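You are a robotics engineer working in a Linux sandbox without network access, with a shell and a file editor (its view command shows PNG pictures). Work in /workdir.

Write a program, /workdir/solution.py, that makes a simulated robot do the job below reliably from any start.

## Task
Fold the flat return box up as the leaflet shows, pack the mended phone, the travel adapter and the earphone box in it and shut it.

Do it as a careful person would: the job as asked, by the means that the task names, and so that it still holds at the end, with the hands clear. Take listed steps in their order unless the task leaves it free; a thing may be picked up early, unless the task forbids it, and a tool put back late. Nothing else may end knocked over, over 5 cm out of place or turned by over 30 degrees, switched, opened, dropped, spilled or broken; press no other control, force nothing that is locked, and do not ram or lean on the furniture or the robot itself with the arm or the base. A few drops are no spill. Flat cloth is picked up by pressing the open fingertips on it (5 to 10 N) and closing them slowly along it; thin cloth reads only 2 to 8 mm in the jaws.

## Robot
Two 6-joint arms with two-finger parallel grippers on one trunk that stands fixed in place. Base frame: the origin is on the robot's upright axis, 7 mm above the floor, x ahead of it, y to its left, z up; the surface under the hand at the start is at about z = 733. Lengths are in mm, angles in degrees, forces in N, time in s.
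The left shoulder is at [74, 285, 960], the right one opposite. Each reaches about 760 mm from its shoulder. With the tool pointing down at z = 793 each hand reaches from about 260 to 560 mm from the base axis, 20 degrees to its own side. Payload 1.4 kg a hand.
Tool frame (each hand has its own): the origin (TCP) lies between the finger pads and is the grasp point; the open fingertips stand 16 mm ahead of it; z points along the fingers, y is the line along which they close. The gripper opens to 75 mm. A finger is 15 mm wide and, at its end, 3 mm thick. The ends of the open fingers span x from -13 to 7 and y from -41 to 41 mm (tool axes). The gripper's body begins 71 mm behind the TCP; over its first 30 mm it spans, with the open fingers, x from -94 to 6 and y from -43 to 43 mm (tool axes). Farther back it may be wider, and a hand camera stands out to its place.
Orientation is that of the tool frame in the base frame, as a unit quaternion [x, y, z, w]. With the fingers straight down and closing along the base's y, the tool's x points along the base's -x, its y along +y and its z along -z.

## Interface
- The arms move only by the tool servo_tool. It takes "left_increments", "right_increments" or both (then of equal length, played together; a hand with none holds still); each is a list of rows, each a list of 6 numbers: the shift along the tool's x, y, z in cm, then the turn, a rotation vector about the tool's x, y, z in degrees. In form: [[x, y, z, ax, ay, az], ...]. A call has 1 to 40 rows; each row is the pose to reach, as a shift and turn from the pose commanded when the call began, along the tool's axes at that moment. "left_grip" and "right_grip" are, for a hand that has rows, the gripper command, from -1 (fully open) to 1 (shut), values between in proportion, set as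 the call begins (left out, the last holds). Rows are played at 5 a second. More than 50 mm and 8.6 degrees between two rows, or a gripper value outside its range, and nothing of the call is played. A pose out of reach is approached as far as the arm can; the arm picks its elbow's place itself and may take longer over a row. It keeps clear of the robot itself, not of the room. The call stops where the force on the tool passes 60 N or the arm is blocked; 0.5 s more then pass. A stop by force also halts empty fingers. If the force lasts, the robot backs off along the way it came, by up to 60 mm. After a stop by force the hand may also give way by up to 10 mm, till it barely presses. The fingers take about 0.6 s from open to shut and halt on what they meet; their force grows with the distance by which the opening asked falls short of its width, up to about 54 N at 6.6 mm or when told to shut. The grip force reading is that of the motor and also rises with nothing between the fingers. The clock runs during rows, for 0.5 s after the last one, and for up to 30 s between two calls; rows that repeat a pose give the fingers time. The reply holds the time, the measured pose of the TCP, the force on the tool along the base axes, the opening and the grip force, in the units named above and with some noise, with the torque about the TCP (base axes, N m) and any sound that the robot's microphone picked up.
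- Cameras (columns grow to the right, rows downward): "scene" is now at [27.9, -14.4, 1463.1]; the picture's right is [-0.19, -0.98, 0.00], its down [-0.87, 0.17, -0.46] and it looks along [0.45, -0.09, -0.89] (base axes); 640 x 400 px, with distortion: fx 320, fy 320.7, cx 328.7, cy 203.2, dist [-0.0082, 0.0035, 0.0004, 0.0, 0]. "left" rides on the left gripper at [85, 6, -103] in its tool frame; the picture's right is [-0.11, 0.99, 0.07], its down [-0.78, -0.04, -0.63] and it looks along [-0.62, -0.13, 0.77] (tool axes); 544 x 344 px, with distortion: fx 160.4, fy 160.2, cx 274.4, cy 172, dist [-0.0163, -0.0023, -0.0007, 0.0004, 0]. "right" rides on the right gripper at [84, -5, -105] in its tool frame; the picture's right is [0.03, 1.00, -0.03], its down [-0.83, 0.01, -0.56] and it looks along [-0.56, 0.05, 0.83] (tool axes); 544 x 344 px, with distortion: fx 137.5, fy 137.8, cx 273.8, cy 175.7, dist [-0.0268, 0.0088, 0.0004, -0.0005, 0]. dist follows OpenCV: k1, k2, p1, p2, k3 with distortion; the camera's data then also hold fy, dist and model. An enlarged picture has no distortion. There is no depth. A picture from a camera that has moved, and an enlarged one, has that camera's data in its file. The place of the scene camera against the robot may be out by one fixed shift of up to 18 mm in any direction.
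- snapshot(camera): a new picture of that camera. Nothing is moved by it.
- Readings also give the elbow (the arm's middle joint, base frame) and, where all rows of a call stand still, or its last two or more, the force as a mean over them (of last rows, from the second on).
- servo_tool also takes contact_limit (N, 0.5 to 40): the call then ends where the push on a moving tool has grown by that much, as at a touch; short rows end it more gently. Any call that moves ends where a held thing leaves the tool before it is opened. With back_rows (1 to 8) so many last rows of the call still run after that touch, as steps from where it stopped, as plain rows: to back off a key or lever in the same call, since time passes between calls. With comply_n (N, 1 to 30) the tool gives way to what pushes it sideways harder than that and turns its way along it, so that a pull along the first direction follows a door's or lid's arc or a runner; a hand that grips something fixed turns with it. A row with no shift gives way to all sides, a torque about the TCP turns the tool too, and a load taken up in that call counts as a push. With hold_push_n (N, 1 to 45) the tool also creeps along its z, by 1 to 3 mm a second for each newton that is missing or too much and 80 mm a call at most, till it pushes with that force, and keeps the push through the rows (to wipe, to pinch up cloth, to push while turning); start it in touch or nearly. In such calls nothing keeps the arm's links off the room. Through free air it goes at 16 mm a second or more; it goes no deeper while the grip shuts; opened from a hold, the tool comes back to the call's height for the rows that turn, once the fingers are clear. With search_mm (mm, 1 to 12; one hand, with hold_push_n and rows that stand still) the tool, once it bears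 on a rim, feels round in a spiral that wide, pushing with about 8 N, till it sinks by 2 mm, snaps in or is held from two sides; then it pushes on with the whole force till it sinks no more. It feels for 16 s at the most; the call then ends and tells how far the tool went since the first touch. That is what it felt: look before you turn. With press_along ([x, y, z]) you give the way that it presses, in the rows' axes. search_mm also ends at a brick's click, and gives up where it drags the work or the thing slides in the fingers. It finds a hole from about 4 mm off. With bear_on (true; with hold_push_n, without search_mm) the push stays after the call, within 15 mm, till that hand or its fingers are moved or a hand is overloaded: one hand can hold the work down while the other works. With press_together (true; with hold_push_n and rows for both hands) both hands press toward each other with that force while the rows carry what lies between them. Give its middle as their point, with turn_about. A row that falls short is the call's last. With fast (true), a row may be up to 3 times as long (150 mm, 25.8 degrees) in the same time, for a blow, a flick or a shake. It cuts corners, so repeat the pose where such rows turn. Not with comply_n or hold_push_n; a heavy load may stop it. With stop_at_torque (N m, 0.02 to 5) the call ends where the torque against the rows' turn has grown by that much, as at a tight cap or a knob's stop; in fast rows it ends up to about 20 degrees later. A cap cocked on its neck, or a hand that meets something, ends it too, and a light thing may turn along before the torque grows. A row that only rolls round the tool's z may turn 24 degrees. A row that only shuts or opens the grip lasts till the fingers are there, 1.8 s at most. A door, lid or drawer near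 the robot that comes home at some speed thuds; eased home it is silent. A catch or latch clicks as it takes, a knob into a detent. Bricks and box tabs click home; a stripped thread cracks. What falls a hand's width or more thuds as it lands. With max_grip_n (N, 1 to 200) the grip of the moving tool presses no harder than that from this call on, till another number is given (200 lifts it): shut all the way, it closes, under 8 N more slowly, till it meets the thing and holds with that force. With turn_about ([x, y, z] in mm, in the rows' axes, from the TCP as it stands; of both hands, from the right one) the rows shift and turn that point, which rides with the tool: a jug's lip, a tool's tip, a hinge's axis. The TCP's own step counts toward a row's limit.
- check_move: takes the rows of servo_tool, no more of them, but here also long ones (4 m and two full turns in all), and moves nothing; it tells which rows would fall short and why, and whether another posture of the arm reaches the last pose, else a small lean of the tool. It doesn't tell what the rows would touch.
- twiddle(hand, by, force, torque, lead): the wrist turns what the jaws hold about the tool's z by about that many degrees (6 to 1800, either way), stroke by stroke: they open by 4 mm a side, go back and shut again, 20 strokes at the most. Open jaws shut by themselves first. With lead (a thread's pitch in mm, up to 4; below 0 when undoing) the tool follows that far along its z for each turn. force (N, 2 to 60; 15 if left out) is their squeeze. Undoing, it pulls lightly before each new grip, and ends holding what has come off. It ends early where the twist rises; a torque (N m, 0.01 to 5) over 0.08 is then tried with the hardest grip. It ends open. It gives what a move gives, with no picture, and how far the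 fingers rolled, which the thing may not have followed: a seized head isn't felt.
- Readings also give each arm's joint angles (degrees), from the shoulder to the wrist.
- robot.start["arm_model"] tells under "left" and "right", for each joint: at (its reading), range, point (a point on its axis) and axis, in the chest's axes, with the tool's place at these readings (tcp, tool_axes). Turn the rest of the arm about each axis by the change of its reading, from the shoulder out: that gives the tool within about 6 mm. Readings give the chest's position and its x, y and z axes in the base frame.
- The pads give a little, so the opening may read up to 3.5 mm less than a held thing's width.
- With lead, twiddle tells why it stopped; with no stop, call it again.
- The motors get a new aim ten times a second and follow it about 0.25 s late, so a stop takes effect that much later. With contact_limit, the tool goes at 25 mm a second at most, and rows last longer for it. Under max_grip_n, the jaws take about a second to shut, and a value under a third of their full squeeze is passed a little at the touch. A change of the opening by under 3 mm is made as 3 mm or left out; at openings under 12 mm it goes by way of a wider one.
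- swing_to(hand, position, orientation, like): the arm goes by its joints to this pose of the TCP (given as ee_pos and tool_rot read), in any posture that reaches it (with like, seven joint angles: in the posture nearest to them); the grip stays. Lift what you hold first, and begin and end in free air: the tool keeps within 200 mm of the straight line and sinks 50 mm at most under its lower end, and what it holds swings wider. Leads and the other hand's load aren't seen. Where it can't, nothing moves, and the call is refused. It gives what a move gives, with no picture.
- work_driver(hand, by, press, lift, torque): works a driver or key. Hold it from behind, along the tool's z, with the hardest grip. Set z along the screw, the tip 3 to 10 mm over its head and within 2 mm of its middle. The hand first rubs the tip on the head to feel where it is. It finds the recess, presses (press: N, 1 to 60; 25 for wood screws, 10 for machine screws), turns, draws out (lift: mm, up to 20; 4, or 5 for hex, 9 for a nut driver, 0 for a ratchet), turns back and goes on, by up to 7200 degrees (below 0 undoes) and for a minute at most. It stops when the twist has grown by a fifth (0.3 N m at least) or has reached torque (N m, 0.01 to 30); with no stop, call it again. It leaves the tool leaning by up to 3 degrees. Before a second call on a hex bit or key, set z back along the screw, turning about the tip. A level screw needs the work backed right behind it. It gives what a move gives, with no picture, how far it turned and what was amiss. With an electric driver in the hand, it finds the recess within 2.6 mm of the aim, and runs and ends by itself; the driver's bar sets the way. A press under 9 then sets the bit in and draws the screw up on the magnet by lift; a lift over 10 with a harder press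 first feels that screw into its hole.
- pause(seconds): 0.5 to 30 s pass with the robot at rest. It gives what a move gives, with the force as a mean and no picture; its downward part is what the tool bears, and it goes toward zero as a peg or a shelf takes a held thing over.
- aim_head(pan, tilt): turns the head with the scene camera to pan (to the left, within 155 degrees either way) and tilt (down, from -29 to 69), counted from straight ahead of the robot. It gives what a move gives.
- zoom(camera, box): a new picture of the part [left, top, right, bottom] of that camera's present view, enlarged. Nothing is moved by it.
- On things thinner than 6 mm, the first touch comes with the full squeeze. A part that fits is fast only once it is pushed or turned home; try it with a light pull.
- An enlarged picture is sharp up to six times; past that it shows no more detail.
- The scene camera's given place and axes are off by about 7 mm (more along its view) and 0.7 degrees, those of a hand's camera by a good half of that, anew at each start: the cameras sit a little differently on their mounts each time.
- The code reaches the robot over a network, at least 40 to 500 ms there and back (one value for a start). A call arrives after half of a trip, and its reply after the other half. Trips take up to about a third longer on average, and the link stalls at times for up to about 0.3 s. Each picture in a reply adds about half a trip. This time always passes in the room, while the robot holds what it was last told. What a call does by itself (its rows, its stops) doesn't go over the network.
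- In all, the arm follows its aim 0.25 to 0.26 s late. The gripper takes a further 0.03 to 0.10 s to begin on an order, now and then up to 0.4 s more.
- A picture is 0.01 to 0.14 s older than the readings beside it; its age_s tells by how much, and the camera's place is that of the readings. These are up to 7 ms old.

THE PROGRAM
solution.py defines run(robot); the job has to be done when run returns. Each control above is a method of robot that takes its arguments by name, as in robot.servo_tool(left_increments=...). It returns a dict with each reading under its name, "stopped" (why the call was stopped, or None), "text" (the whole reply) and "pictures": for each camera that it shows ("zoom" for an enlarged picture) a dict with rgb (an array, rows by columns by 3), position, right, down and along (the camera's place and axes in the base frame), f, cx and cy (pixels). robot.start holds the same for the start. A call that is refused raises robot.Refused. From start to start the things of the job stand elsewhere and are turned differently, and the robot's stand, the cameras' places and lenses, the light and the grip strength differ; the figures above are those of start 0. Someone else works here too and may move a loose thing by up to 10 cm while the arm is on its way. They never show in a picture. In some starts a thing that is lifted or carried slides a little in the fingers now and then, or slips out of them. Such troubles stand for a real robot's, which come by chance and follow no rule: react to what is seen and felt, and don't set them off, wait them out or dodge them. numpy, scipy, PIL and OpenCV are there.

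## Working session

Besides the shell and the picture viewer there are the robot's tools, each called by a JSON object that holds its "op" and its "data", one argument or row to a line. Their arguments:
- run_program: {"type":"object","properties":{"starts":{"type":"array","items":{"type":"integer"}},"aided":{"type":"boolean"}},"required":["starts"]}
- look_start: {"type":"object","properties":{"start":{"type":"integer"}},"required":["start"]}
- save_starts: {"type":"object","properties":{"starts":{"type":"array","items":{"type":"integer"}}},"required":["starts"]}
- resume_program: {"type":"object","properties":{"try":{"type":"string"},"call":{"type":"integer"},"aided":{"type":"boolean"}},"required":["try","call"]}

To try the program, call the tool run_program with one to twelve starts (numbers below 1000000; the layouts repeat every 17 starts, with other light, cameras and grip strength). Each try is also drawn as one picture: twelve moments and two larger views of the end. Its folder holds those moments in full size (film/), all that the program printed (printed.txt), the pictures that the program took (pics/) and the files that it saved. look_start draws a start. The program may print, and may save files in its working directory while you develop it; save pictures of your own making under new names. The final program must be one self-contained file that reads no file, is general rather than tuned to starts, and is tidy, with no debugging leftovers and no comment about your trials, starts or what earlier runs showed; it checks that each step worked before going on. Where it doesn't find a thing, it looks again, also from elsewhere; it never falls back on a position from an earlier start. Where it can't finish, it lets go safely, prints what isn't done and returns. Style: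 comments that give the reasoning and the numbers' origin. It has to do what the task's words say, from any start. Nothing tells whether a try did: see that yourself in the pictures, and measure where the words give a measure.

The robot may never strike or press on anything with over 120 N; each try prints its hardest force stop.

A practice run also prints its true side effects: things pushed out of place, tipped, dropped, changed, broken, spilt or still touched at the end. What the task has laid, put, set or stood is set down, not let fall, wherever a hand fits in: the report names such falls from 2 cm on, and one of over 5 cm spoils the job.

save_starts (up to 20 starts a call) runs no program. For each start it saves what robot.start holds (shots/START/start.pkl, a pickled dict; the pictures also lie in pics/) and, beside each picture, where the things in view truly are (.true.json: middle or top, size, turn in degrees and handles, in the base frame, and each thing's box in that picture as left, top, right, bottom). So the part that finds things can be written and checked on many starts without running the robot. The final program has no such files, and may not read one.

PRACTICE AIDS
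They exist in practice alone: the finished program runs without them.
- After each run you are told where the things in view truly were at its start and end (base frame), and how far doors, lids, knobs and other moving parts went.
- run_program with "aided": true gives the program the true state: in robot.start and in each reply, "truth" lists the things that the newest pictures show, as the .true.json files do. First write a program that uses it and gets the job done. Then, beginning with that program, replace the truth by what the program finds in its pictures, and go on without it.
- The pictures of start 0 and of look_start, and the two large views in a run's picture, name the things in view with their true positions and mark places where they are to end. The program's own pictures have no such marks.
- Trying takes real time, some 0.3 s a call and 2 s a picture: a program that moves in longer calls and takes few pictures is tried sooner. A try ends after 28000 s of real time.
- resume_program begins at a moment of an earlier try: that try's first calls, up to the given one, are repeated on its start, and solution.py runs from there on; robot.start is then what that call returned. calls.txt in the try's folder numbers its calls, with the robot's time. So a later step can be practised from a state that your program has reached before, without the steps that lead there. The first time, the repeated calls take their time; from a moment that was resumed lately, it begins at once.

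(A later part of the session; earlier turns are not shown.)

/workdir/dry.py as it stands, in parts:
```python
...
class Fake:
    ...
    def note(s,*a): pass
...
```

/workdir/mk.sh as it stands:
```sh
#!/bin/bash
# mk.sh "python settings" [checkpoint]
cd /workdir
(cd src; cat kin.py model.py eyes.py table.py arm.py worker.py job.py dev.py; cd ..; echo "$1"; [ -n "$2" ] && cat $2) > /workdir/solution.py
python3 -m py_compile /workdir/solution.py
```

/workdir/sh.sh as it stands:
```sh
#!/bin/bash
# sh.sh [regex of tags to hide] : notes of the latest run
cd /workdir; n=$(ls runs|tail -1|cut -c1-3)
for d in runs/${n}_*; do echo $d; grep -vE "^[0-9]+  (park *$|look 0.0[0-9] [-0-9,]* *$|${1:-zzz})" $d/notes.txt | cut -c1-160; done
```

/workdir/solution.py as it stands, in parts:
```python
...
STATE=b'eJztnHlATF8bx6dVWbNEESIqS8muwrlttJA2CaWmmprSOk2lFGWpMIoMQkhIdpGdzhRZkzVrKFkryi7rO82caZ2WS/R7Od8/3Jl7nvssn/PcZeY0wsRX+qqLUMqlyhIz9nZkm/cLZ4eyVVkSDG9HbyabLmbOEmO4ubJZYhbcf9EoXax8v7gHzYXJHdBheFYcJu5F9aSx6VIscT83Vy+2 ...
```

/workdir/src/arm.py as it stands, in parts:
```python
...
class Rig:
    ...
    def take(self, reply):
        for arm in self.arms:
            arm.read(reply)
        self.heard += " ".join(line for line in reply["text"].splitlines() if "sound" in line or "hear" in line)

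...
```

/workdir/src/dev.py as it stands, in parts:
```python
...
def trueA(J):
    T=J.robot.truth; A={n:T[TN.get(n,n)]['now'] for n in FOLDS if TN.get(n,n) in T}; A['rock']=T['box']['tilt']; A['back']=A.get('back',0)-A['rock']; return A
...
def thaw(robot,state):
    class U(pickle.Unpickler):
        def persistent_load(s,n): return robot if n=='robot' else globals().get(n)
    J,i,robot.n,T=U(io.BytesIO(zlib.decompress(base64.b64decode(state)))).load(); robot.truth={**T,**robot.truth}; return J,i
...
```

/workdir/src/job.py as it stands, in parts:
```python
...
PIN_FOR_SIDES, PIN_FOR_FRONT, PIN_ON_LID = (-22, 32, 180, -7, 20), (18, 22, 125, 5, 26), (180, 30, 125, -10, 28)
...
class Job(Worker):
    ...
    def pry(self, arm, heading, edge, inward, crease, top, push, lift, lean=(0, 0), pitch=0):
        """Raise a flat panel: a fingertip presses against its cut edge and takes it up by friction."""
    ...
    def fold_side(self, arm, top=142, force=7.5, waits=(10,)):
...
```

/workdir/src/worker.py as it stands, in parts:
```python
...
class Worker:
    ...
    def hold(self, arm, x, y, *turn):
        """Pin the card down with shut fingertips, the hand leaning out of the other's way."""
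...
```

```bash
cd /workdir && sed -n 271,520p src/job.py; cat src/dev.py
```

```text
        self.plant(stop, -75, -16)
        self.swing_lid(arm, [(55, 10), (70, 15), (85, 20), (90, 30)], 16)
        rig.move({arm: arm.stay()}, push={arm: self.along((-1, 0, -2))})
        self.let_up(stop, (-10, -40, 8))
        axes = attitude(90, 0, 35, stop.sign)
        rig.move({stop: [self.at(axes, p) for p in ((-90, -150, 50), (20, -170, 75))]}, dwell=1)
        self.look(stop, {"back": (50, 90, 100), "lid": (0, 31, 70), "flap": (40, 68, 100)})
        rig.move({stop: [self.at(axes, p) for p in ((110, -150, 75), (110, -40, 75))]})
        self.plant(stop, 94, 0)
        self.tuck(arm)
        self.let_up(stop, (12, -10, 80))
        self.say("stop off", arm)  # DEV
        self.press_home(stop)
        self.park(stop)
        self.travel({arm: self.at(attitude(110, -10, 35), (-30, 130, 60))}, height=90)
        angles = self.look(arm, {"back": (30, 88, 95), "lid": (20, 93, 100), "flap": (30, 86, 100)})
        return angles["back"] + angles["lid"] > 172

    def press_home(self, arm):
        rig, s = self.rig, arm.sign
        axes = attitude(90, 0, 35, s)
        rig.move({arm: [self.at(axes, (5, s * 16, z)) for z in (88, 64)]}, push={arm: [np.zeros(3), -7 * EZ]}, speed=50, dwell=1)
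        self.say("on lid", arm)  # DEV
        self.let_up(rig.other(arm), (-25, -s * 20, 30))
        self.say("tuck off", arm)  # DEV
        for force in (12, 20, 26):
            rig.move({arm: self.at(axes, (5, s * 16, 53))}, push={arm: self.along((-2, 0, -force))}, speed=30, dwell=1)
            self.say("down", arm)  # DEV
        rig.take(rig.robot.pause(seconds=15))
        self.say("press", arm)  # DEV
        self.let_up(arm, (0, 0, 90))
        self.say("free", arm)  # DEV

    def fold_back(self, arm):
        """Fold the back wall's crease with the lid pinned flat: the stiff tray is the lever."""
        s = arm.sign

        def place(angle, away=0.0):
            floor = panel_poses({"rock": angle})["floor"]
            return self.at(attitude(90, -8, 35, s), apply(floor, (-75 - away, s * 45, 36)))
        self.travel({arm: place(0, 14)}, height=75, grip=0)
        self.rig.move({arm: place(0, -1)}, push={arm: self.along((6, 0, 0))}, speed=35, dwell=1)
        self.say("at front", arm)  # DEV
        angles = np.arange(8, 89, 10)
        self.rig.move({arm: [place(a) for a in angles]}, push={arm: [self.along(rot(EY, a) @ (8, 0, 0)) for a in angles]}, speed=55)
        if DRY: self.angles.update(rock=88); self.rig.move({arm: arm.goal})  # DEV
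        self.say("rock", arm)  # DEV
        self.rig.take(self.rig.robot.pause(seconds=10))
        self.rig.move({arm: [place(70), place(55)]}, push={arm: [self.along(rot(EY, a) @ (5, 0, -1)) for a in (70, 55)]}, speed=60)
        if DRY: self.angles.update(rock=44)  # DEV
        self.let_up(arm, (-20, 0, 30))
        self.travel({arm: self.at(attitude(120, 0, 20, s), (40, s * 190, 140))})
        self.say("rocked", arm)  # DEV

    def right_tray(self, arm):
        """Press the tipped tray down on the table, which swings the lid up."""
        s, rock = arm.sign, self.angles["rock"]

        def place(angle, off=0.0):
            return self.at(attitude(100, 5 + angle / 4, 28, s), apply(panel_poses({"rock": angle})["floor"], (10, s * 5, CARD + off)))
        self.travel({arm: place(rock, 85)}, height=100, grip=0)
        self.rig.move({arm: [place(a) for a in np.linspace(rock, 0, 5)] + [place(0, -3)]}, speed=50)
        self.say("righted", arm)  # DEV

    def tuck(self, arm):
        """Bend the flap in while the lid comes down, so that it passes inside the front wall."""
        extra = {arm: NO_PUSH}
        for lid, flap in ((42, 68), (52, 70), (57, 82), (61, 98), (65, 112), (73, 112), (81, 104)):
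            poses = panel_poses({"back": 90, "lid": lid, "flap": flap})
            levers = [apply(poses["flap"], (277.5, 0, 0)) - apply(poses[n], (*PANELS[n][1], 1.5)) for n in ("lid", "flap")]
            fx, fz = np.linalg.solve([[-r[2], r[0]] for r in levers], (220, 190 * np.clip((flap - 55) / 25, 0, 1)))
            fx = min(fx, 7.0) * (flap > 75)
            push = self.along((fx, 0, max(fz, -2 - 0.4 * fx))) + extra[arm]
            self.rig.move({arm: self.on_flap(arm, 90, lid, flap, 16)}, push={arm: push}, speed=35, dwell=1)
            self.rig.insist([arm], extra)
            if DRY: self.angles.update(lid=lid, flap=flap)  # DEV
            self.say("tuck", arm)  # DEV
        self.rig.move({arm: arm.stay()}, push={arm: self.along((3, 0, -6))}, dwell=1)

    def packed(self, item, sight):
        """Whether the item lies in the tray, clear of the lid's wings and flap; also its pose, if it is in there."""
        inner = np.abs(apply(inv(self.box), PLAN)[..., :2]) < (HALF_X, HALF_Y)
        match, place = sight.find_item(item, self.box[2, 3] + CARD, inner.all(-1))
        self.spotted("in box", item, match, place)  # DEV
        if match < 1.15:
            return False, None
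        x, y, _ = apply(inv(self.box) @ place, [(a * item.size[0] / 2, b * item.size[1] / 2, 0) for a in (-1, 1) for b in (-1, 1)]).T
        return -55 < x.min() and x.max() < 74 and np.abs(y).max() < 85, place

    def find(self, item):
        """Search the table for an item: in three enlarged pictures, and then from above with each hand."""
        z, where = self.box[2, 3], self.table.top > 0
        sights = [self.zoom((500, y, z), 290) for y in (260, 0, -260)]
        match, place = max((s.find_item(item, z, where) for s in sights), key=lambda m: m[0])
        self.spotted("scene", item, match, place)  # DEV
        for arm in self.rig.arms:
            if match < MATCH:
                self.travel({arm: tip_at(attitude(180, -10, 0, arm.sign), (450, arm.sign * 230, z + 150))})
                match, place = self.hand_sight(arm).find_item(item, z, where)
                self.park(arm)
        if match < MATCH:
            raise Failed(f"the {item.name} is not to be seen")
        return place

    def choose_grasp(self, item, place):
        """The arm, the pose of its fingers across the item's width, and how far the hand leans toward its camera.

        About 15 degrees of that lean will keep the fingers' backs off the tray's side; more, or a roll, extends the reach.
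        """
        def off_box(grasp):
            x, y, z = apply(inv(self.box) @ grasp, [(90, 0, -122), (-95, 40, -60), (-95, -40, -60), (0, 45, -60), (0, -45, -60)]).T
            return not np.any((np.abs(y) < 105) & (np.abs(x - 75) < 165) & (z < np.interp(x, (70, 190), (65, 180))))

        arms = sorted(self.rig.arms, key=lambda arm: -arm.sign * place[1, 3])
        leans = sorted(product((0, 8, 15, 22, 29, 36), range(-24, 25, 6)), key=lambda a: abs(a[0] - 16) + 2 * abs(a[1]))
        for arm, (pitch, roll) in product(arms, leans):
            for turned in sorted((place, place @ flat_pose(0, 0, 0, 180)), key=lambda t: t[0, 0] - arm.sign * t[1, 0]):
                grasp = turned @ tip_at(rot(EX, roll) @ attitude(0, pitch), (-4, 0, GRASP_HEIGHT))
                q = arm.solve(grasp)
                if q is not None and q[2] > 42 and off_box(grasp) and all(self.can_reach(arm, shifted(grasp, h * EZ)) for h in (0, 70)):
                    return arm, grasp, pitch
        raise Failed(f"the {item.name} is out of reach")

    def pick(self, item, place):
        """Hover, look whether the item is still there, and take it."""
        for _ in range(4):
            arm, grasp, pitch = self.choose_grasp(item, place)
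            self.travel({arm: shifted(grasp, 70 * EZ)}, height=0, grip=item.size[1] + 18)
            near = np.linalg.norm(PLAN[..., :2] - place[:2, 3], axis=-1) < 130
            match, seen = self.hand_sight(arm).find_item(item, place[2, 3], near)
            self.spotted("hand", item, match, seen)  # DEV
            if match < 1.15:
                raise Failed(f"the {item.name} is no longer where it was seen")
            moved, place = gap(place, seen)[0], seen
            if moved < 15:
                break
        arm, grasp, pitch = self.choose_grasp(item, place)
        self.rig.move({arm: shifted(grasp, 22 * EZ)}, speed=60, dwell=1)
        self.rig.settle(arm, 2.5)
        self.rig.move({arm: grasp}, speed=35, dwell=1)
        self.rig.settle(arm)
        self.say("at item", arm)  # DEV
        self.rig.move({arm: arm.goal}, grip={arm: 0}, dwell=6, max_grip_n=item.squeeze)
        self.say("grip", arm)  # DEV
        return arm, pitch

    def pack(self, item, slot):
        self.park(*self.rig.arms)
        self.look()
        done, place = self.packed(item, self.zoom(self.box[:3, 3], 130)) if self.attempt else (False, None)
        if done:
            return True
        arm, pitch = self.pick(item, self.find(item) if place is None else place)
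        target = self.box @ flat_pose(*slot, CARD, arm.sign * 90) @ tip_at(attitude(0, np.clip(pitch, 12, 22)), (-4, 0, GRASP_HEIGHT))
        self.rig.carrying = True
        try:
            for stage in (shifted(arm.goal, 20 * EZ), shifted(target, 65 * EZ)):
                if abs(arm.width - item.size[1]) > 9:
                    raise Failed(f"the {item.name} is not in the fingers")
                self.travel({arm: stage}, height=apply(stage, TIP)[2] - self.box[2, 3])
                self.say("carry", arm)  # DEV
            self.rig.settle(arm)
            self.rig.move({arm: shifted(target, 10 * EZ)}, speed=50, dwell=1)
            self.rig.settle(arm, 2.5)
            self.say("low", arm)  # DEV
        finally:
            self.put_down(arm)
        self.park(arm)
        return self.packed(item, self.zoom(self.box[:3, 3], 130))[0]

    def put_down(self, arm):
        """Lower what the hand holds until something bears it, open a little and draw the fingers out."""
        self.rig.carrying = False
        if arm.width > 10:
            self.rig.move({arm: shifted(arm.goal, (GRASP_HEIGHT - 3 - self.tip(arm)[2]) * EZ)}, speed=35, dwell=1)
        self.say("down", arm)  # DEV
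        self.rig.move({arm: arm.stay()}, grip={arm: arm.width + 7}, dwell=4, max_grip_n=200)
        self.let_up(arm, (0, 0, 80 - self.tip(arm)[2]))
        self.say("out", arm)  # DEV

    def steps(self):
        """In the leaflet's order."""
        left, right = self.rig.arms
        ears = [(f"folding the {arm.name} {end} ear in", self.ear_in, arm, end) for arm in (right, left) for end in ("front", "back")]
        return [("laying the flat box square", self.square_up),
                ("folding the left side up", self.side_up, left),
                ("folding the right side up", self.side_up, right),
                *ears,
                ("rolling the front wall over", self.front_up),
                ("folding the back wall up", self.back_up),
                ("folding the left wing in", self.wing_in, left),
                ("folding the flap in", self.flap_in),
                ("folding the right wing in", self.wing_in, right),
                ("standing the box on its floor", self.stand_tray),
                ("packing the phone", self.pack, PHONE, (38, 8)),
                ("packing the travel adapter", self.pack, ADAPTER, (-19, 34)),
                ("packing the earphone box", self.pack, EARPHONES, (-19, -45)),
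                ("shutting the lid", self.shut)]

    def persist(self, step, *details):
        """Try a step until a look confirms it. Returns what went wrong last, or None."""
        for self.attempt in range(6):
            try:
                if step(*details):
                    return None
                trouble = "it did not hold"
            except (Failed, self.robot.Refused) as error:
                trouble = str(error)
                self.trouble()  # DEV
                with suppress(Failed, self.robot.Refused):
                    self.back_off()
            self.robot.note("AGAIN", step.__name__, trouble)  # DEV
            if self.attempt + 1 >= TRIES: break  # DEV
        return trouble

    def shove(self, to):
        """Move the blank between two fingertips at its side edges: from above, they may grip it less than the table does."""
        rig, arms = self.rig, self.rig.arms

        def beside(arm, x, y=155, z=0):
            return self.at(attitude(180, 0, 3, arm.sign), (x, arm.sign * y, z))

        def merit(x):
            return min(min(30, self.table.room(beside(arm, x)[:3, 3])) * self.can_reach(arm, beside(arm, x)) for arm in arms) - abs(x) / 20
        x, before = max(range(-80, 81, 20), key=merit), self.box
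        self.travel({arm: beside(arm, x, z=40) for arm in arms}, height=40)
        self.look()
        if self.is_at(before, 8, 8, 4):
            rig.move({arm: beside(arm, x, z=-6) for arm in arms}, speed=45, dwell=1)
            squeeze = {arm: np.array([0, -8.0 * arm.sign, -5.0]) for arm in arms}
            rig.move({arm: [arm.stay(), beside(arm, x, 143, self.tip(arm)[2])] for arm in arms},
                     push={arm: [-6 * EZ, self.along(squeeze[arm])] for arm in arms}, speed=25, dwell=1)
            self.say("squeeze", arms[0]); self.say("squeeze", arms[1])  # DEV
            motion = [blend(self.box, to, s) @ inv(self.box) for s in np.linspace(0.1, 1, 10)]
            rig.move({arm: [m @ arm.goal for m in motion] for arm in arms},
                     push={arm: [m[:3, :3] @ self.along(squeeze[arm]) for m in motion] for arm in arms}, speed=45, dwell=1)
            self.box = to
            rig.insist(arms, dict.fromkeys(arms, NO_PUSH), (1, 1, 0))
            self.say("shoved", arms[0]); self.say("shoved", arms[1])  # DEV
            rig.move({arm: [shifted(arm.stay(), self.along((0, y * arm.sign, z))) for y, z in ((0, 0), (8, 8), (12, 45))] for arm in arms},
                     push=dict.fromkeys(arms, NO_PUSH), speed=60)
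            self.look()

import pickle, time, traceback, base64, zlib, io, sys
DRY=FINE=False; TRIES=3; LAST=99
class Rec:
    """dev only: records calls"""
    def __init__(s, robot):
        s.r=robot; s.start=robot.start; s.Refused=robot.Refused; s.log=[]; s.truth={}; s.upd(robot.start); s.txt=[]; s.n=0; s.looks=[]; s.said=''
    def upd(s,r):
        s.seen=set()
        for t in r.get('truth') or []:
            n=t['name'].replace('flat return box ','').replace('flat return box','box'); s.truth[n]=t; s.seen.add(n)
    def __getattr__(s,n):
        f=getattr(s.r,n)
        def g(**k):
            s.n+=1; r=f(**k); s.log.append((n,k,{k:v for k,v in r.items() if k!='pictures'},s.n)); s.upd(r); return r
        return g
    def note(s,*a):
        s.txt.append('%d '%s.n+' '.join(str(np.round(x,1).tolist()).replace(' ','') if isinstance(x,(np.ndarray,float)) else str(x) for x in a))
    def save(s):
        pickle.dump(s.log,open('log.pkl','wb')); pickle.dump(s.looks,open('looks.pkl','wb')); open('notes.txt','w').write('\n'.join(s.txt)+'\n')
TN={'front':'front wall','top':'wall top','inner':'inner wall','back':'back wall','flap':'lid flap','left wing':'left lid wing','right wing':'right lid wing','phone':'mended phone'}
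I=lambda v:','.join('%d'%round(x) for x in v)
ab=lambda n:''.join(w[0] for w in n.split()) if ' ' in n else n
def boxT(J,raw=False):
    b=J.robot.truth['box']; R=rot(EZ,b['yaw']+90); t=np.radians(b['tilt']); T=pose(R,np.array(b['centre'])-R@[71.5*(1-np.cos(t)),0,1.5+71.5*np.sin(t)])
    return T if raw else J.W@T
def trueA(J):
    T=J.robot.truth; A={n:T[TN.get(n,n)]['now'] for n in FOLDS if TN.get(n,n) in T}; A['rock']=T['box']['tilt']; A['back']=A.get('back',0)-A['rock']; return A
def _zero(J):
    if 'box' in J.robot.truth: J.W=J.box@inv(boxT(J,1)); J.robot.note('blank',I(J.box[:3,3]),int(yaw_of(J.box)),'off',I(J.box[:3,3]-boxT(J,1)[:3,3]))
def _say(J,tag,a=None):
    G=J.rig; x=[]
    if hasattr(J,'W'):
        d=inv(J.box)@boxT(J); A=trueA(J); old=J.__dict__.setdefault('_old',{}); ch={n:v for n,v in A.items() if abs(v-old.get(n,0))>2}; old.update(ch)
        off=np.r_[d[:2,3],yaw_of(d)]; x=['%s=%.0f'%(ab(n),v) for n,v in ch.items()]+(['BOX '+I(off)] if abs(off).max()>2.5 else [])
        for it in(PHONE,ADAPTER,EARPHONES):
            t=J.robot.truth.get(TN.get(it.name,it.name))
            if t:
                if np.abs(np.subtract(t['centre'],old.setdefault(it.name,t['centre']))).max()>1: x.append('%s@%s y%d t%d'%(ab(it.name),I(apply(inv(boxT(J,1)),t['centre'])),t['yaw']-yaw_of(boxT(J,1)),t['tilt'])); old[it.name]=t['centre']
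    J.robot.note(' '+tag,*([a.name[0],I(J.tip(a)),'F',I(J.box[:3,:3].T@a.force)]+['w%.0f'%a.width]*int(a.width>1) if a else []),*x,G.heard[J.__dict__.get('_h',0):]); J._h=len(G.heard)
def _saw(J,scene,close,box,angles,folds,guess):
    R=J.robot; aided=hasattr(J,'W'); A=trueA(J) if aided else {}; d=inv(boxT(J) if aided else J.box)@box
    R.looks.append(dict(n=R.n,views=[(s.view.given,s.view.pose) for s in [scene]+close],pal=dict(J.palettes),box0=J.box,guess=guess,folds=folds,box=box,angles=angles,T=boxT(J) if aided else None,A=A))
    bad=aided and (max(abs(d[0,3]),abs(d[1,3]),2*abs(yaw_of(d)))>3 or any(abs(angles[n]-A.get(n,0))>9 for n in folds))
    R.note('LOOK!' if bad else ' look','%.2f'%scene.misfit(box,angles),I([*d[:2,3],yaw_of(d)]),*['%s %.0f'%(ab(n),angles[n])+('/%.0f'%A[n] if n in A else '') for n in folds])
def _spotted(J,tag,item,match,place):
    t=J.robot.truth.get(TN.get(item.name,item.name))
    J.robot.note(' '+tag,ab(item.name),'%.2f'%match,I([*(place[:2,3]-apply(J.W,t['centre'])[:2]),(yaw_of(place)-t['yaw']+90)%180-90]) if t else I([*(inv(J.box)@place)[:2,3],yaw_of(inv(J.box)@place)]))
def _trouble(J):
    J.robot.note('AT',*[f.name+':%d'%f.lineno for f in traceback.extract_tb(sys.exc_info()[2])[1:]])
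Worker.say=_say; Worker.saw=_saw; Worker.zero=_zero; Worker.spotted=_spotted; Worker.trouble=_trouble
def freeze(J,i):
    class P(pickle.Pickler):
        def persistent_id(s,o):
            if o is J.robot: return 'robot'
            if isinstance(o,type) and globals().get(o.__name__) is o and o.__name__!='Rotation': return o.__name__
            if isinstance(o,np.ndarray) and o.size>200000: return 'none'
    f=io.BytesIO(); P(f).dump((J,i,J.robot.n,J.robot.truth)); open('ck_%02d_%d.txt'%(i,J.robot.n),'w').write('\nSTATE=%r\n'%base64.b64encode(zlib.compress(f.getvalue())))
def thaw(robot,state):
    class U(pickle.Unpickler):
        def persistent_load(s,n): return robot if n=='robot' else globals().get(n)
    J,i,robot.n,T=U(io.BytesIO(zlib.decompress(base64.b64decode(state)))).load(); robot.truth={**T,**robot.truth}; return J,i
def main(robot):
    J,first=thaw(robot,STATE) if 'STATE' in globals() else (Job(robot),0)
    for i,(what,*step) in list(enumerate(J.steps()))[first:]:
        if i>first: freeze(J,i)
        if i>LAST: break
        robot.note(' #',i,step[0].__name__,I([*J.box[:2,3],yaw_of(J.box)]))
        if J.persist(*step): robot.note('GAVE UP',i,what); break
    else: robot.note('DONE')
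    J.release(); J.park(*J.rig.arms); J.zoom(J.box[:3,3]+(30,0,30),180); J.say('end')
def run(robot):
    R=Rec(robot)
    try: main(R)
    except Exception:
        e=sys.exc_info(); R.note('EXC %r '%e[1]+' '.join(f.name+':%d'%f.lineno for f in traceback.extract_tb(e[2])))
    R.save()
```

```bash
cd /workdir && cat src/arm.py src/model.py src/table.py
```

```text
# ---------------------------------------------------------------- arms
DOWN = np.diag([-1.0, 1.0, -1.0])            # fingers straight down, closing along y
TIP = np.array([0.0, 0.0, 16.0])             # the fingertips in the tool frame
OPEN = 75.0
# The joints act as springs (N m per radian): a lead of J^T F / stiffness gives the force F within a fifth.
STIFFNESS = np.array([80, 80, 80, 10, 10, 10.0])
# Degrees by which a joint trails its aim through friction; first guess, refined from each free move.
FRICTION = np.array([0.3, 1.15, 0.9, 0.7, 0.55, 0.55])
# Expected size of the reading's errors: joint zeros (degrees), place of the arm's foot (mm), camera mount
# (mm, degrees) and sag (degrees per N m).
ERROR_SIZE = np.r_[[1, 1, 1, 4, 3, 3], [20] * 3, [3] * 3, [0.4] * 3, [0.01, 0.15, 0.15, 0.7, 1, 0.1]]
ERROR_MEAN = np.r_[np.zeros(15), [0, 0.06, 0.05, 0.5, 0.9, 0]]


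class Failed(Exception):
    """A step that could not be done."""


class Arm:
    """One arm: maps true poses to the motors' readings, and keeps track of what it was told."""

    adrift = False       # after a stop the commanded pose is known only to some millimetres

    def __init__(self, name, start):
        self.name = name
        self.sign = 1 if name == "left" else -1
        self.kin = Kinematics(start["arm_model"][name], np.array(start["chest position"]))
        self.errors = ERROR_MEAN.copy()
        self.sightings = []
        self.read(start)
        self.mount = inv(self.reading) @ View(start["pictures"][name]).given
        self.commanded = self.reading
        self.q_goal = self.q.copy()
        self.slide = np.zeros(6)             # -1..1: the way each joint last moved
        self.push = np.zeros(3)              # force that the fingertips are asked to exert
        self.trim = np.zeros(6)
        self.lag_sums = np.tile(np.diag([3.0, 6.0]), (6, 1, 1)), np.c_[3.0 * FRICTION, np.zeros(6)]

    def read(self, reply):
        self.reading = pose(Rotation.from_quat(reply[self.name + "_tool_rot"]).as_matrix(), reply[self.name + "_ee_pos"])
        q = np.array(reply[self.name + "_joint angles"], float)[REAL]
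        # The angles are rounded to 0.1 degrees; the position reading is finer.
        t, j = self.kin.jacobian(q)
        j = np.radians(j[:3])
        self.q = q + j.T @ np.linalg.solve(j @ j.T + 3 * np.eye(3), self.reading[:3, 3] - t[:3, 3])
        self.force = np.array(reply[self.name + "_force"], float)
        self.width = float(reply[self.name + "_width"])

    def gravity(self, q):
        """Rough torque of the arm's own weight on each joint (N m); only its shape matters."""
        t, p, a = self.kin.chain(q)
        centres = np.array([p[0], (p[1] + p[2]) / 2, (p[2] + p[3]) / 2, p[4], p[5], apply(t, (-44, 0, -95))])
        mass = np.array([0, 1.5, 1.0, 0.45, 0.4, 0.6])
        moment = np.cumsum((centres * mass[:, None])[::-1], 0)[::-1] - p * np.cumsum(mass[::-1])[::-1, None]
        return 0.00981 * (moment[:, 0] * a[:, 1] - moment[:, 1] * a[:, 0])

    def true_pose(self, q, errors=None, load=None):
        e = self.errors if errors is None else errors
        t = self.kin.forward(q + e[:6] + e[15:] * (self.gravity(q) if load is None else load))
        t[:3, 3] += e[6:9]
        return t

    def solve(self, target, near=None):
        """Motor angles that truly put the tool at the target, or None."""
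        near = self.q_goal if near is None else near
        q = self.kin.inverse(pose(target[:3, :3], target[:3, 3] - self.errors[6:9]), near + self.errors[:6])
        return None if q is None else q - self.errors[:6] - self.errors[15:] * self.gravity(q - self.errors[:6])

    def reach(self, target, near):
        """Like solve, but far out the fingers point outward as much as it takes to keep the elbow bent."""
        tip = apply(target, TIP)
        across = np.cross(tip - self.kin.point[0], EZ)
        for tilt in np.arange(0, 40, 1.5):
            q = self.solve(turn_about(across, tip, tilt) @ target, near)
            if q is not None and q[2] > 38:
                return q
        return None

    def margin(self, q):
        """Degrees to the nearest joint stop, by the reading or in truth."""
        return -90.0 if q is None else min(self.kin.margin(q), self.kin.margin(q + self.errors[:6]))

    @property
    def now(self):
        return self.true_pose(self.q)

    @property
    def goal(self):
        return self.true_pose(self.q_goal)

    def stay(self):
        """Take the place where the arm has come to rest as its goal."""
        self.q_goal = self.q.copy()
        return self.now

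    def camera(self, q):
        return self.true_pose(q) @ self.mount @ twist(self.errors[9:15])

    def lag(self):
        """Per joint: degrees lost to friction, and a constant lag."""
        return np.linalg.solve(self.lag_sums[0], self.lag_sums[1][..., None])[..., 0].T

    def friction_scale(self, q):
        """The shoulder's friction grows with its load, by about 8 percent per N m."""
        scale = np.ones(6)
        scale[1] = 1 + 0.08 * (abs(self.gravity(q)[1]) - 10)
        return scale

    def aim(self, q, push):
        """Take q as the next goal; returns the pose to command so that the arm gets there despite friction."""
        self.slide = np.clip(self.slide + (q - self.q_goal) / 0.15, -1, 1)
        self.q_goal, self.push = q, push
        t, j = self.kin.jacobian(q)
        torque = (j[:3].T @ push + j[3:].T @ np.cross(t[:3, :3] @ TIP, push)) / 1000
        friction, constant = self.lag()
        self.q_aim = q + friction * self.friction_scale(q) * self.slide + constant + self.trim \
            + np.degrees(torque / STIFFNESS)
        self.q_aim = np.clip(self.q_aim, self.kin.range[:, 0] + 0.7, self.kin.range[:, 1] - 0.7)
        return self.kin.forward(self.q_aim)

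    def learn_friction(self, moved):
        """After a move through free air, what the joints still lack is their friction."""
        x = np.c_[self.slide * self.friction_scale(self.q), np.ones(6)]
        use = moved & (np.abs(self.q - self.q_goal) < 1.2)
        self.lag_sums[0][use] += (x[:, :, None] * x[:, None, :])[use]
        self.lag_sums[1][use] += (x * (self.q_aim - self.q)[:, None])[use]

    def calibrate(self):
        """Fit the errors to all sightings (motor angles, true camera pose, its covariance)."""
        loads = [self.gravity(s[0]) for s in self.sightings]
        # The joints' play (about 0.7 mm, 0.15 degrees at the camera) adds to each picture's own uncertainty.
        play = np.diag([0.7] * 3 + [0.15] * 3) ** 2
        white = [np.linalg.inv(np.linalg.cholesky(s[2] + play)) for s in self.sightings]

        def residuals(z):
            e = ERROR_MEAN + z * ERROR_SIZE
            mount = self.mount @ twist(e[9:15])
            d = [inv(s[1]) @ self.true_pose(s[0], e, g) @ mount for s, g in zip(self.sightings, loads)]
            return np.array([w @ np.r_[t[:3, 3], np.degrees(cv2.Rodrigues(t[:3, :3])[0].ravel())] for w, t in zip(white, d)])

        z = (self.errors - ERROR_MEAN) / ERROR_SIZE
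        for turn in range(5):
            r = residuals(z)
            weight = np.repeat(1 / (1 + (r ** 2).sum(1) / (1e6 if turn < 2 else 30)), 6)
            j = np.stack([(residuals(z + 0.01 * e) - r).ravel() / 0.01 for e in np.eye(len(z))], 1)
            z = z - np.linalg.solve(j.T @ (j * weight[:, None]) + np.eye(len(z)), j.T @ (weight * r.ravel()) + z)
        self.errors = ERROR_MEAN + z * ERROR_SIZE
        return np.sqrt((residuals(z) ** 2).mean(1))


class Rig:
    """Both arms and the cameras."""

    carrying = False

    def __init__(self, robot):
        self.robot = robot
        self.left, self.right = Arm("left", robot.start), Arm("right", robot.start)
        self.arms = (self.left, self.right)
        self.heard = ""

    def other(self, arm):
        return self.right if arm is self.left else self.left

    def take(self, reply):
        for arm in self.arms:
            arm.read(reply)
        self.heard += " ".join(line for line in reply["text"].splitlines() if "sound" in line or "hear" in line)

    def play(self, aims, grips=None, **options):
        """Send one commanded pose per row for each arm named."""
        while aims:
            count = min(40, max(len(rows) for rows in aims.values()))
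            call = dict(options)
            for arm, rows in aims.items():
                rows = (rows + rows[-1:] * count)[:count]
                steps = [inv(arm.commanded) @ t for t in rows]
                call[arm.name + "_increments"] = [np.r_[t[:3, 3] / 10, np.degrees(rotvec_of(t[:3, :3]))].tolist() for t in steps]
                if grips and arm in grips:
                    call[arm.name + "_grip"] = float(np.clip(1 - 2 * grips[arm] / OPEN, -1, 1))
                if any(d > 48 or a > 8.3 for d, a in map(gap, [arm.commanded] + rows, rows)):
                    call["fast"] = True      # friction leads that change sign can lengthen a row
                arm.commanded = rows[-1]
            reply = self.robot.servo_tool(**call)
            self.take(reply)
            if not reply["stopped"] and not any("out of reach" in key for key in reply):
                aims = {arm: rows[count:] for arm, rows in aims.items() if len(rows) > count}
                continue
            # Any stop makes both arms take their measured poses as their commands.
            self.left.adrift = self.right.adrift = True
            if "left the tool" in str(reply["stopped"]) and not self.carrying:
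                # Card that only slid between the jaws counts as a lost load: go on from that row.
                row = int((re.findall(r"row (\d+)", reply["stopped"]) or [count])[0]) - 1
                rest = {arm: aims.get(arm, [])[row:] or [arm.commanded] for arm in self.arms}
                aims = {arm: [blend(arm.reading, rows[0], s) for s in (0.25, 0.5, 0.75)] + rows for arm, rows in rest.items()}
                for arm in self.arms:
                    arm.commanded = arm.reading
                continue
            self.robot.note("STOP", reply["stopped"], [reply[k] for k in reply if "out of reach" in k])  # DEV
            for arm in self.arms:
                arm.commanded, arm.q_goal, arm.push = arm.reading, arm.q.copy(), np.zeros(3)
            raise Failed(f"a move was cut short: {reply['stopped'] or 'out of reach'}")

    def move(self, paths, speed=110.0, push=None, grip=None, dwell=0, free=False, **options):
        """Move arms through true poses at so many mm/s. paths, push and grip are dicts by arm.

        push is one force, or one for each pose of the path; it stays until another is given.
        """
        aims, moved = {}, {}
        for arm, path in paths.items():
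            path = [path] if isinstance(path, np.ndarray) else list(path)
            forces = np.broadcast_to(np.asarray((push or {}).get(arm, arm.push), float), (len(path), 3))
            rows, a, fa, q = [], arm.goal, arm.push, arm.q_goal
            for b, fb in zip(path, forces):
                distance, angle = gap(a, b)
                n = max(1, int(np.ceil(max(distance / (speed / 5), angle / 5, np.linalg.norm(fb - fa) / 4) - 0.01)))
                steps = np.arange(1.0, n + 1)
                if b is path[-1] and distance / n > 12:      # the soft arm overshoots a sudden halt
                    steps = np.r_[steps[:-1], n - 0.5, n - 0.2, n - 0.06, n]
                for s in steps / n:
                    q = arm.reach(blend(a, b, s), q)
                    if arm.kin.margin(q) < (0 if s == 1 else -20):       # on the way, a joint may wait at its stop
                        raise Failed(f"the {arm.name} arm cannot reach a pose")
                    rows.append((q, fa + (fb - fa) * s))
                a, fa = b, fb
            aims[arm] = rows
        for arm, rows in aims.items():
            track = np.array([arm.q_goal] + [r[0] for r in rows])
            arm.trim = np.where(np.abs(track - track[0]).max(0) > 2, 0, arm.trim)
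            last = track[-1] - track[max(0, len(track) - 4)]
            moved[arm] = (np.abs(last) > 1) & ((track[-1] - track[-2]) * np.sign(last) > 0.2)
            aims[arm] = [arm.aim(*r) for r in rows + rows[-1:] * dwell]
        self.play(aims, grip, **options)
        if free:
            for arm in aims:
                arm.learn_friction(moved[arm])

    def insist(self, arms, extra, axes=(1, 1, 1)):
        """Push up to 5 N harder along the axes until the fingertips are at their goals; extra keeps what was added."""
        for _ in range(2):
            lack = {arm: (apply(arm.goal, TIP) - apply(arm.now, TIP)) * axes for arm in arms}
            if max(map(np.linalg.norm, lack.values())) < 4:
                return
            more = {arm: np.clip(extra[arm] + 0.2 * lack[arm], -5, 5) for arm in arms}      # an arm gives 0.28 N a mm
            self.move({arm: arm.goal for arm in arms}, push={arm: arm.push + more[arm] - extra[arm] for arm in arms}, dwell=1)
            extra.update(more)

    def settle(self, arm, within=1.5):
        """In free air: nudge the joints that rest off their goal."""
        for _ in range(3):
            if np.linalg.norm(apply(arm.now, TIP) - apply(arm.goal, TIP)) < within:
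                return
            lack = arm.q_goal - arm.q
            off = np.abs(lack) > np.array([0.1, 0.1, 0.12, 0.25, 0.25, 0.5])
            same = off & (np.sign(lack) == arm.slide)
            arm.trim = np.where(same, np.clip(arm.trim + lack, -1, 1), np.where(off, 0, arm.trim))
            arm.slide = np.where(off, np.sign(lack), arm.slide)
            # A joint at rest holds half as much again as a sliding one: one row of extra lead breaks it loose.
            kick = 0.5 * FRICTION * arm.slide * off
            last = arm.aim(arm.q_goal, arm.push)
            self.play({arm: [arm.kin.forward(arm.q_aim + kick), last, last]})

    def hand_view(self, arm, box=None):
        """A picture of the hand's camera, placed by the calibrated arm."""
        if box is None:
            view = View(self.robot.snapshot(camera=arm.name)["pictures"][arm.name])
        else:
            view = View(self.robot.zoom(camera=arm.name, box=box)["pictures"]["zoom"])
        q = arm.kin.inverse(view.given @ inv(arm.mount), arm.q)
        view.q = arm.q if q is None else q
        view.pose = arm.camera(view.q)
        return view

    def anchor(self, arm):
        """In free air: rows are relative, so restate the commanded pose by the one call that takes it whole."""
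        try:
            self.take(self.robot.swing_to(hand=arm.name, position=arm.commanded[:3, 3].tolist(), like=np.insert(arm.q, 2, 0).tolist(),
                                          orientation=Rotation.from_matrix(arm.commanded[:3, :3]).as_quat().tolist()))
            arm.adrift = False
        except self.robot.Refused:
            self.robot.note("ANCHOR REFUSED")  # DEV
            pass


# ---------------------------------------------------------------- the box
# Box frame: origin on the table under the middle of the floor panel, x toward the lid, y to the left, z up.
# The die-cut (mm) was measured in enlarged pictures of the flat blank.
CARD = 3.0
HALF_X, HALF_Y, WALL = 71.5, 91.5, 49.2


def _both_halves(points):
    return points + [(x, -y) for x, y in points[::-1]]


def _panels():
    """name: (parent, a point of the crease, the axis of the fold, the flat outline counter-clockwise)."""
    p = {"floor": (None, None, None, _both_halves([(71.5, 91.5), (-71.5, 91.5)])),
         "front": ("floor", (-71.5, 0), EY, _both_halves([(-71.5, 92.8), (-120.7, 92.8)])),
         "top": ("front", (-120.7, 0), EY, _both_halves([(-120.7, 88.6), (-127.4, 88.6)])),
         "inner": ("top", (-127.4, 0), EY, _both_halves([(-127.4, 88.6), (-174.3, 85.6), (-174.3, 67.5), (-177.3, 65.5),
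                                                         (-177.3, 35), (-174.3, 33)])),
         "back": ("floor", (71.5, 0), -EY, _both_halves([(121, 91.5), (71.5, 91.5)])),
         "lid": ("back", (121, 0), -EY, _both_halves([(253.5, 87.2), (121, 87.2)])),
         "flap": ("lid", (253.5, 0), -EY, _both_halves([(293.5, 72), (253.5, 82)]))}
    for s, side in ((1, "left"), (-1, "right")):
        def half(points):
            return [(x, s * y) for x, y in points][::s]
        p[side + " side"] = ("floor", (0, s * 91.5), s * EX, half([(68.5, 91.5), (68.5, 140.6), (-68.5, 140.6), (-68.5, 91.5)]))
        p[side + " front ear"] = (side + " side", (-68.3, 0), EY,
                                  half([(-68.3, 94.7), (-68.3, 138.5), (-108.3, 138.5), (-128, 128.3), (-128, 94.7)]))
        p[side + " back ear"] = (side + " side", (68.3, 0), -EY,
                                 half([(125.3, 94.8), (125.3, 128.4), (105.7, 138.5), (68.3, 138.5), (68.3, 94.8)]))
        p[side + " wing"] = ("lid", (0, s * 87.2), s * EX,
                             half([(247.3, 87.2), (232.5, 127.7), (172.4, 127.7), (156.6, 120), (143.7, 111.5), (135, 103.5),
                                   (129, 94.5), (127.5, 87.2)]))
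    return p


PANELS = _panels()
FOLDS = [n for n in PANELS if n != "floor"]
SLOTS = [[(-67, y0), (-67, y1), (-62.3, y1), (-62.3, y0)] for y0, y1 in ((32, 68.6), (-68.6, -32))]


def panel_poses(angles):
    """Each panel's motion from its place in the flat blank, in the box frame.

    "rock" folds the back crease the other way round: the tray tips up and the back wall stays where it is.
    """
    out = {}
    for name, (parent, point, axis, _) in PANELS.items():
        if parent is None:
            out[name] = turn_about(EY, (HALF_X, 0, CARD / 2), angles.get("rock", 0.0))
        else:
            fold = turn_about(axis, (*point, CARD / 2), angles.get(name, 0.0))
            out[name] = fold if name == "back" else out[parent] @ fold
    return out


def _cut_edges(spacing=4.0):
    """Points along the cut edges of each panel, with their outward normals."""
    out = {}
    outlines = {n: np.array(v[3], np.float32) for n, v in PANELS.items()}
    for name, outline in outlines.items():
        rows = []
        for k, loop in enumerate([outline] + ([np.array(s) for s in SLOTS] if name == "floor" else [])):
            for a, b in zip(loop, np.roll(loop, -1, 0)):
                length = np.linalg.norm(b - a)
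                normal = np.array([b[1] - a[1], a[0] - b[0]]) / length
                count = int((length - 3) / spacing)
                for i in range(count):
                    p = a + (b - a) * (0.5 + (i - (count - 1) / 2) * spacing / length)
                    probe = tuple(float(v) for v in p + 0.8 * normal)
                    if k or all(cv2.pointPolygonTest(o, probe, False) < 0 for o in outlines.values()):
                        rows.append([*p, CARD / 2, *normal, 0])
        out[name] = np.array(rows).reshape(-1, 6)
    return out


CUT_EDGES = _cut_edges()
CORNERS = {name: np.array([(*p, z) for p in panel[3] for z in (0, CARD)]) for name, panel in PANELS.items()}

# Sizes (mm) are those in the pictures and vary by some percent; the adapter's is that of its body.
# share: the part of its outline that shows its colour. squeeze: N, least for the light carton.
Item = namedtuple("Item", "name size colour share squeeze")
PHONE = Item("phone", (111, 46, 17), "blue", 0.25, 22)
ADAPTER = Item("travel adapter", (51, 36, 22), "white", 0.6, 22)
EARPHONES = Item("earphone box", (64, 44, 20), "orange", 0.6, 10)


# ---------------------------------------------------------------- the table
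class Table:
    """Where the table bears the box and where other things stand, from a picture with the arms out of the way."""

    def __init__(self, sight, box):
        self.z = z = box[2, 3]
        bare = cv2.morphologyEx(np.uint8(sight.from_above(cv2.erode(sight.table, disc(1)), z) > 0.5), cv2.MORPH_OPEN, disc(2))
        blank = sight.from_above(cv2.dilate(sight.box_mask(box, {}), disc(3)), z) > 0.5
        # The floor may have the table's colour, but the table's dark rim parts them. The blank may cut
        # the top in two, so all parts that reach its middle count, and the hull closes the gaps.
        parts = cv2.connectedComponents(bare, connectivity=4)[1]
        top = np.isin(parts, parts[(bare > 0) & (np.abs(PLAN[..., 0] - 500) < 120) & (np.abs(PLAN[..., 1]) < 430)])
        self.top = cv2.fillConvexPoly(np.zeros_like(bare), cv2.convexHull(cv2.findNonZero(np.uint8(top))), 1)
        self.taken = (cv2.erode(self.top, disc(3)) > 0) & (sight.from_above(sight.table, z) < 0.3) & ~blank

    def clash(self, yaw):
        """For each place of the box: how much the blank, with 35 mm round it for the fingers, covers other things."""
        depth = np.max([depth_in(yaw, *part) for part in ((-128, 125, 141), (-177, 268, 88), (135, 245, 128))], 0)
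        return summed(self.taken, np.clip(1 + depth / 35, 0, 2) ** 3)

    def station(self, x, borne, yaw=0):
        """The clear place nearest to x ahead, with the point so far beyond the box's middle (borne) over the table."""
        off_top = summed(1 - self.top, depth_in(0, borne - 3, borne + 3, 70) > 0)
        cost = self.clash(yaw) + 100 * off_top + ((PLAN[..., 0] - x) / 2) ** 2 + ((PLAN[..., 1] + 5) / 8) ** 2
        return flat_pose(*PLAN[np.unravel_index(cost.argmin(), cost.shape)][:2], self.z, yaw)

    def room(self, point):
        """How far a point is from other things and from the table's rim."""
        return np.linalg.norm(PLAN[self.taken | (self.top == 0)][:, :2] - point[:2], axis=1).min()
```

```bash
cd /workdir && cat > exp/f2.py <<'E'
def main(robot):
    J,_=thaw(robot,STATE); L,R=J.rig.arms; J.hold(R,*PIN_FOR_SIDES)
    J.pry(L, 180, (-15, 140.6), (0, -1), "left side", 45, 14.0, 6.5)
    lk=lambda: J.robot.snapshot(camera='scene')
    for k in (dict(waits=()),dict(waits=(10,)),dict(waits=(30,)),dict(waits=(30,30,30)),dict(waits=(10,),force=16)):
        J.fold_side(L,**k); lk(); robot.note(k,trueA(J)['left side'])
    for _ in range(3):
        J.rig.take(robot.pause(seconds=30)); lk(); robot.note(trueA(J)['left side'])
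E
./mk.sh "$(cat exp/f2.py)" runs/048_start21/ck_01_125.txt
```

```text
(no output)
```

{"op": "resume_program", "data": {
  "try": "048_start21",
  "call": 125,
  "aided": true
}}

```text
start 21: the program ran to its end; ended at 520 s after 43 calls; force stops 0; side effects: pb box is still touched; picture: runs/052_start21/film.png
truly, at the start (base frame, mm): flat return box middle [418.0, -38.0, 739.0], turned -88.0 degrees; mended phone middle [517.0, 209.0, 746.0], turned -16.0 degrees; flat return box inside top [419.0, -38.0, 741.0], turned -88.0 degrees; travel adapter middle [469.0, -274.0, 749.0], turned 77.0 degrees; earphone box middle [380.0, -263.0, 748.0], turned -22.0 degrees; flat return box left front ear middle [316.0, 74.0, 739.0], turned to -0.0 degrees (shut 90.0, open 0.0); flat return box inner wall middle [266.0, -43.0, 739.0], turned to -0.0 degrees (shut 90.0, open 0.0); flat return box wall top middle [294.0, -42.0, 739.0], turned to -0.0 degrees (shut 90.0, open 0.0); flat return box front wall middle [322.0, -41.0, 739.0], turned to -0.0 degrees (shut 90.0, open 0.0); flat return box left side middle [414.0, 78.0, 739.0], turned to 0.0 degrees (shut 90.0, open 0.0); flat return box right front ear middle [324.0, -157.0, 739.0], turned to -0.0 degrees (shut 90.0, open 0.0); flat return box right side middle [422.0, -154.0, 739.0], turned to 0.0 degrees (shut 90.0, open 0.0); flat return box left back ear middle [509.0, 81.0, 739.0], turned to 0.0 degrees (shut 90.0, open 0.0); blue charging lead middle [332.0, 285.0, 740.0]; narrow blue plug middle [436.0, 229.0, 742.0], turned -77.0 degrees; flat return box back wall middle [514.0, -35.0, 739.0], turned to -0.0 degrees (shut 90.0, open 0.0)
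truly, at the end (base frame, mm): flat return box middle [438.0, 3.0, 739.0], turned -89.0 degrees; mended phone middle [517.0, 209.0, 746.0], turned -16.0 degrees; flat return box inside top [439.0, 3.0, 741.0], turned -89.0 degrees; travel adapter middle [469.0, -274.0, 749.0], turned 77.0 degrees; earphone box middle [380.0, -263.0, 748.0], turned -22.0 degrees; flat return box left side middle [436.0, 103.0, 762.0], turned to 69.0 degrees (shut 90.0, open 0.0); flat return box front wall middle [341.0, 2.0, 739.0], turned to 0.0 degrees (shut 90.0, open 0.0); flat return box right side middle [439.0, -113.0, 739.0], turned to 0.0 degrees (shut 90.0, open 0.0); flat return box left front ear middle [339.0, 105.0, 761.0], turned to -6.8 degrees (shut 90.0, open 0.0); narrow blue plug middle [436.0, 229.0, 742.0], turned -77.0 degrees; flat return box left back ear middle [532.0, 108.0, 761.0], turned to -6.8 degrees (shut 90.0, open 0.0); flat return box wall top middle [313.0, 1.0, 739.0], turned to -0.0 degrees (shut 90.0, open 0.0); flat return box right front ear middle [342.0, -114.0, 739.0], turned to 0.0 degrees (shut 90.0, open 0.0); flat return box back wall middle [534.0, 4.0, 739.0], turned to 0.0 degrees (shut 90.0, open 0.0); flat return box inner wall middle [286.0, 1.0, 739.0], turned to -0.0 degrees (shut 90.0, open 0.0); flat return box right back ear middle [535.0, -112.0, 739.0], turned to 0.0 degrees (shut 90.0, open 0.0)
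truly, parts that move: flat return box left front ear turns from 90 (shut) to 0 (open) degrees: -0 at the start, -21.8 to -0 on the way, -6.8 at the end; flat return box inner wall turns from 90 (shut) to 0 (open) degrees: -0 at the start, -0 to -0 on the way, -0 at the end; flat return box wall top turns from 90 (shut) to 0 (open) degrees: -0 at the start, -0 to -0 on the way, -0 at the end; flat return box front wall turns from 90 (shut) to 0 (open) degrees: -0 at the start, -0 to 0.1 on the way, 0 at the end; flat return box left side turns from 90 (shut) to 0 (open) degrees: 0 at the start, 0 to 143.9 on the way, 69 at the end; flat return box right front ear turns from 90 (shut) to 0 (open) degrees: -0 at the start, -0 to -0 on the way, 0 at the end; flat return box right side turns from 90 (shut) to 0 (open) degrees: 0 at the start, 0 to 0 on the way, 0 at the end; flat return box left back ear turns from 90 (shut) to 0 (open) degrees: 0 at the start, -21.8 to 0 on the way, -6.8 at the end
```

```bash
cd /workdir && ./sh.sh
```

```text
runs/052_start21
128  hold r -30,-34,-2 F 2,-10,30 
133  open l -17,148,-3 F -2,5,12 w13 
135  pry l -14,75,42 F -1,0,0 w14 ls=14 
136  let go l -18,93,51 F 1,-2,-1 w14 
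138  side l 3,64,26 F -2,5,9 ls=137 lfe=-4 lbe=-4 
138  side l 3,64,26 F -2,5,9 
140 {'waits': ()} 70.0
142  side l 0,60,28 F -3,5,9 lfe=-7 lbe=-7 
143  side l 0,59,26 F -2,4,8 ls=142 lfe=-15 lbe=-15 
145 {'waits': (10,)} 84.1
147  side l 2,56,30 F -3,3,8 lfe=-9 lbe=-9 
148  side l 2,55,27 F -2,3,7 ls=144 lfe=-22 lbe=-22 
150 {'waits': (30,)} 85.8
152  side l 2,54,26 F -2,1,3 ls=124 lfe=-9 lbe=-9 
155  side l -5,59,6 F 0,0,0 ls=86 BOX -2,5,0 
157 {'waits': (30, 30, 30)} 68.9
159  side l -11,43,1 F -3,1,2 BOX -2,6,1 
160  side l -11,43,1 F -2,1,3 BOX -2,6,1 
162 {'waits': (10,), 'force': 16} 68.9
164 69.0
166 69.0
168 69.0
```

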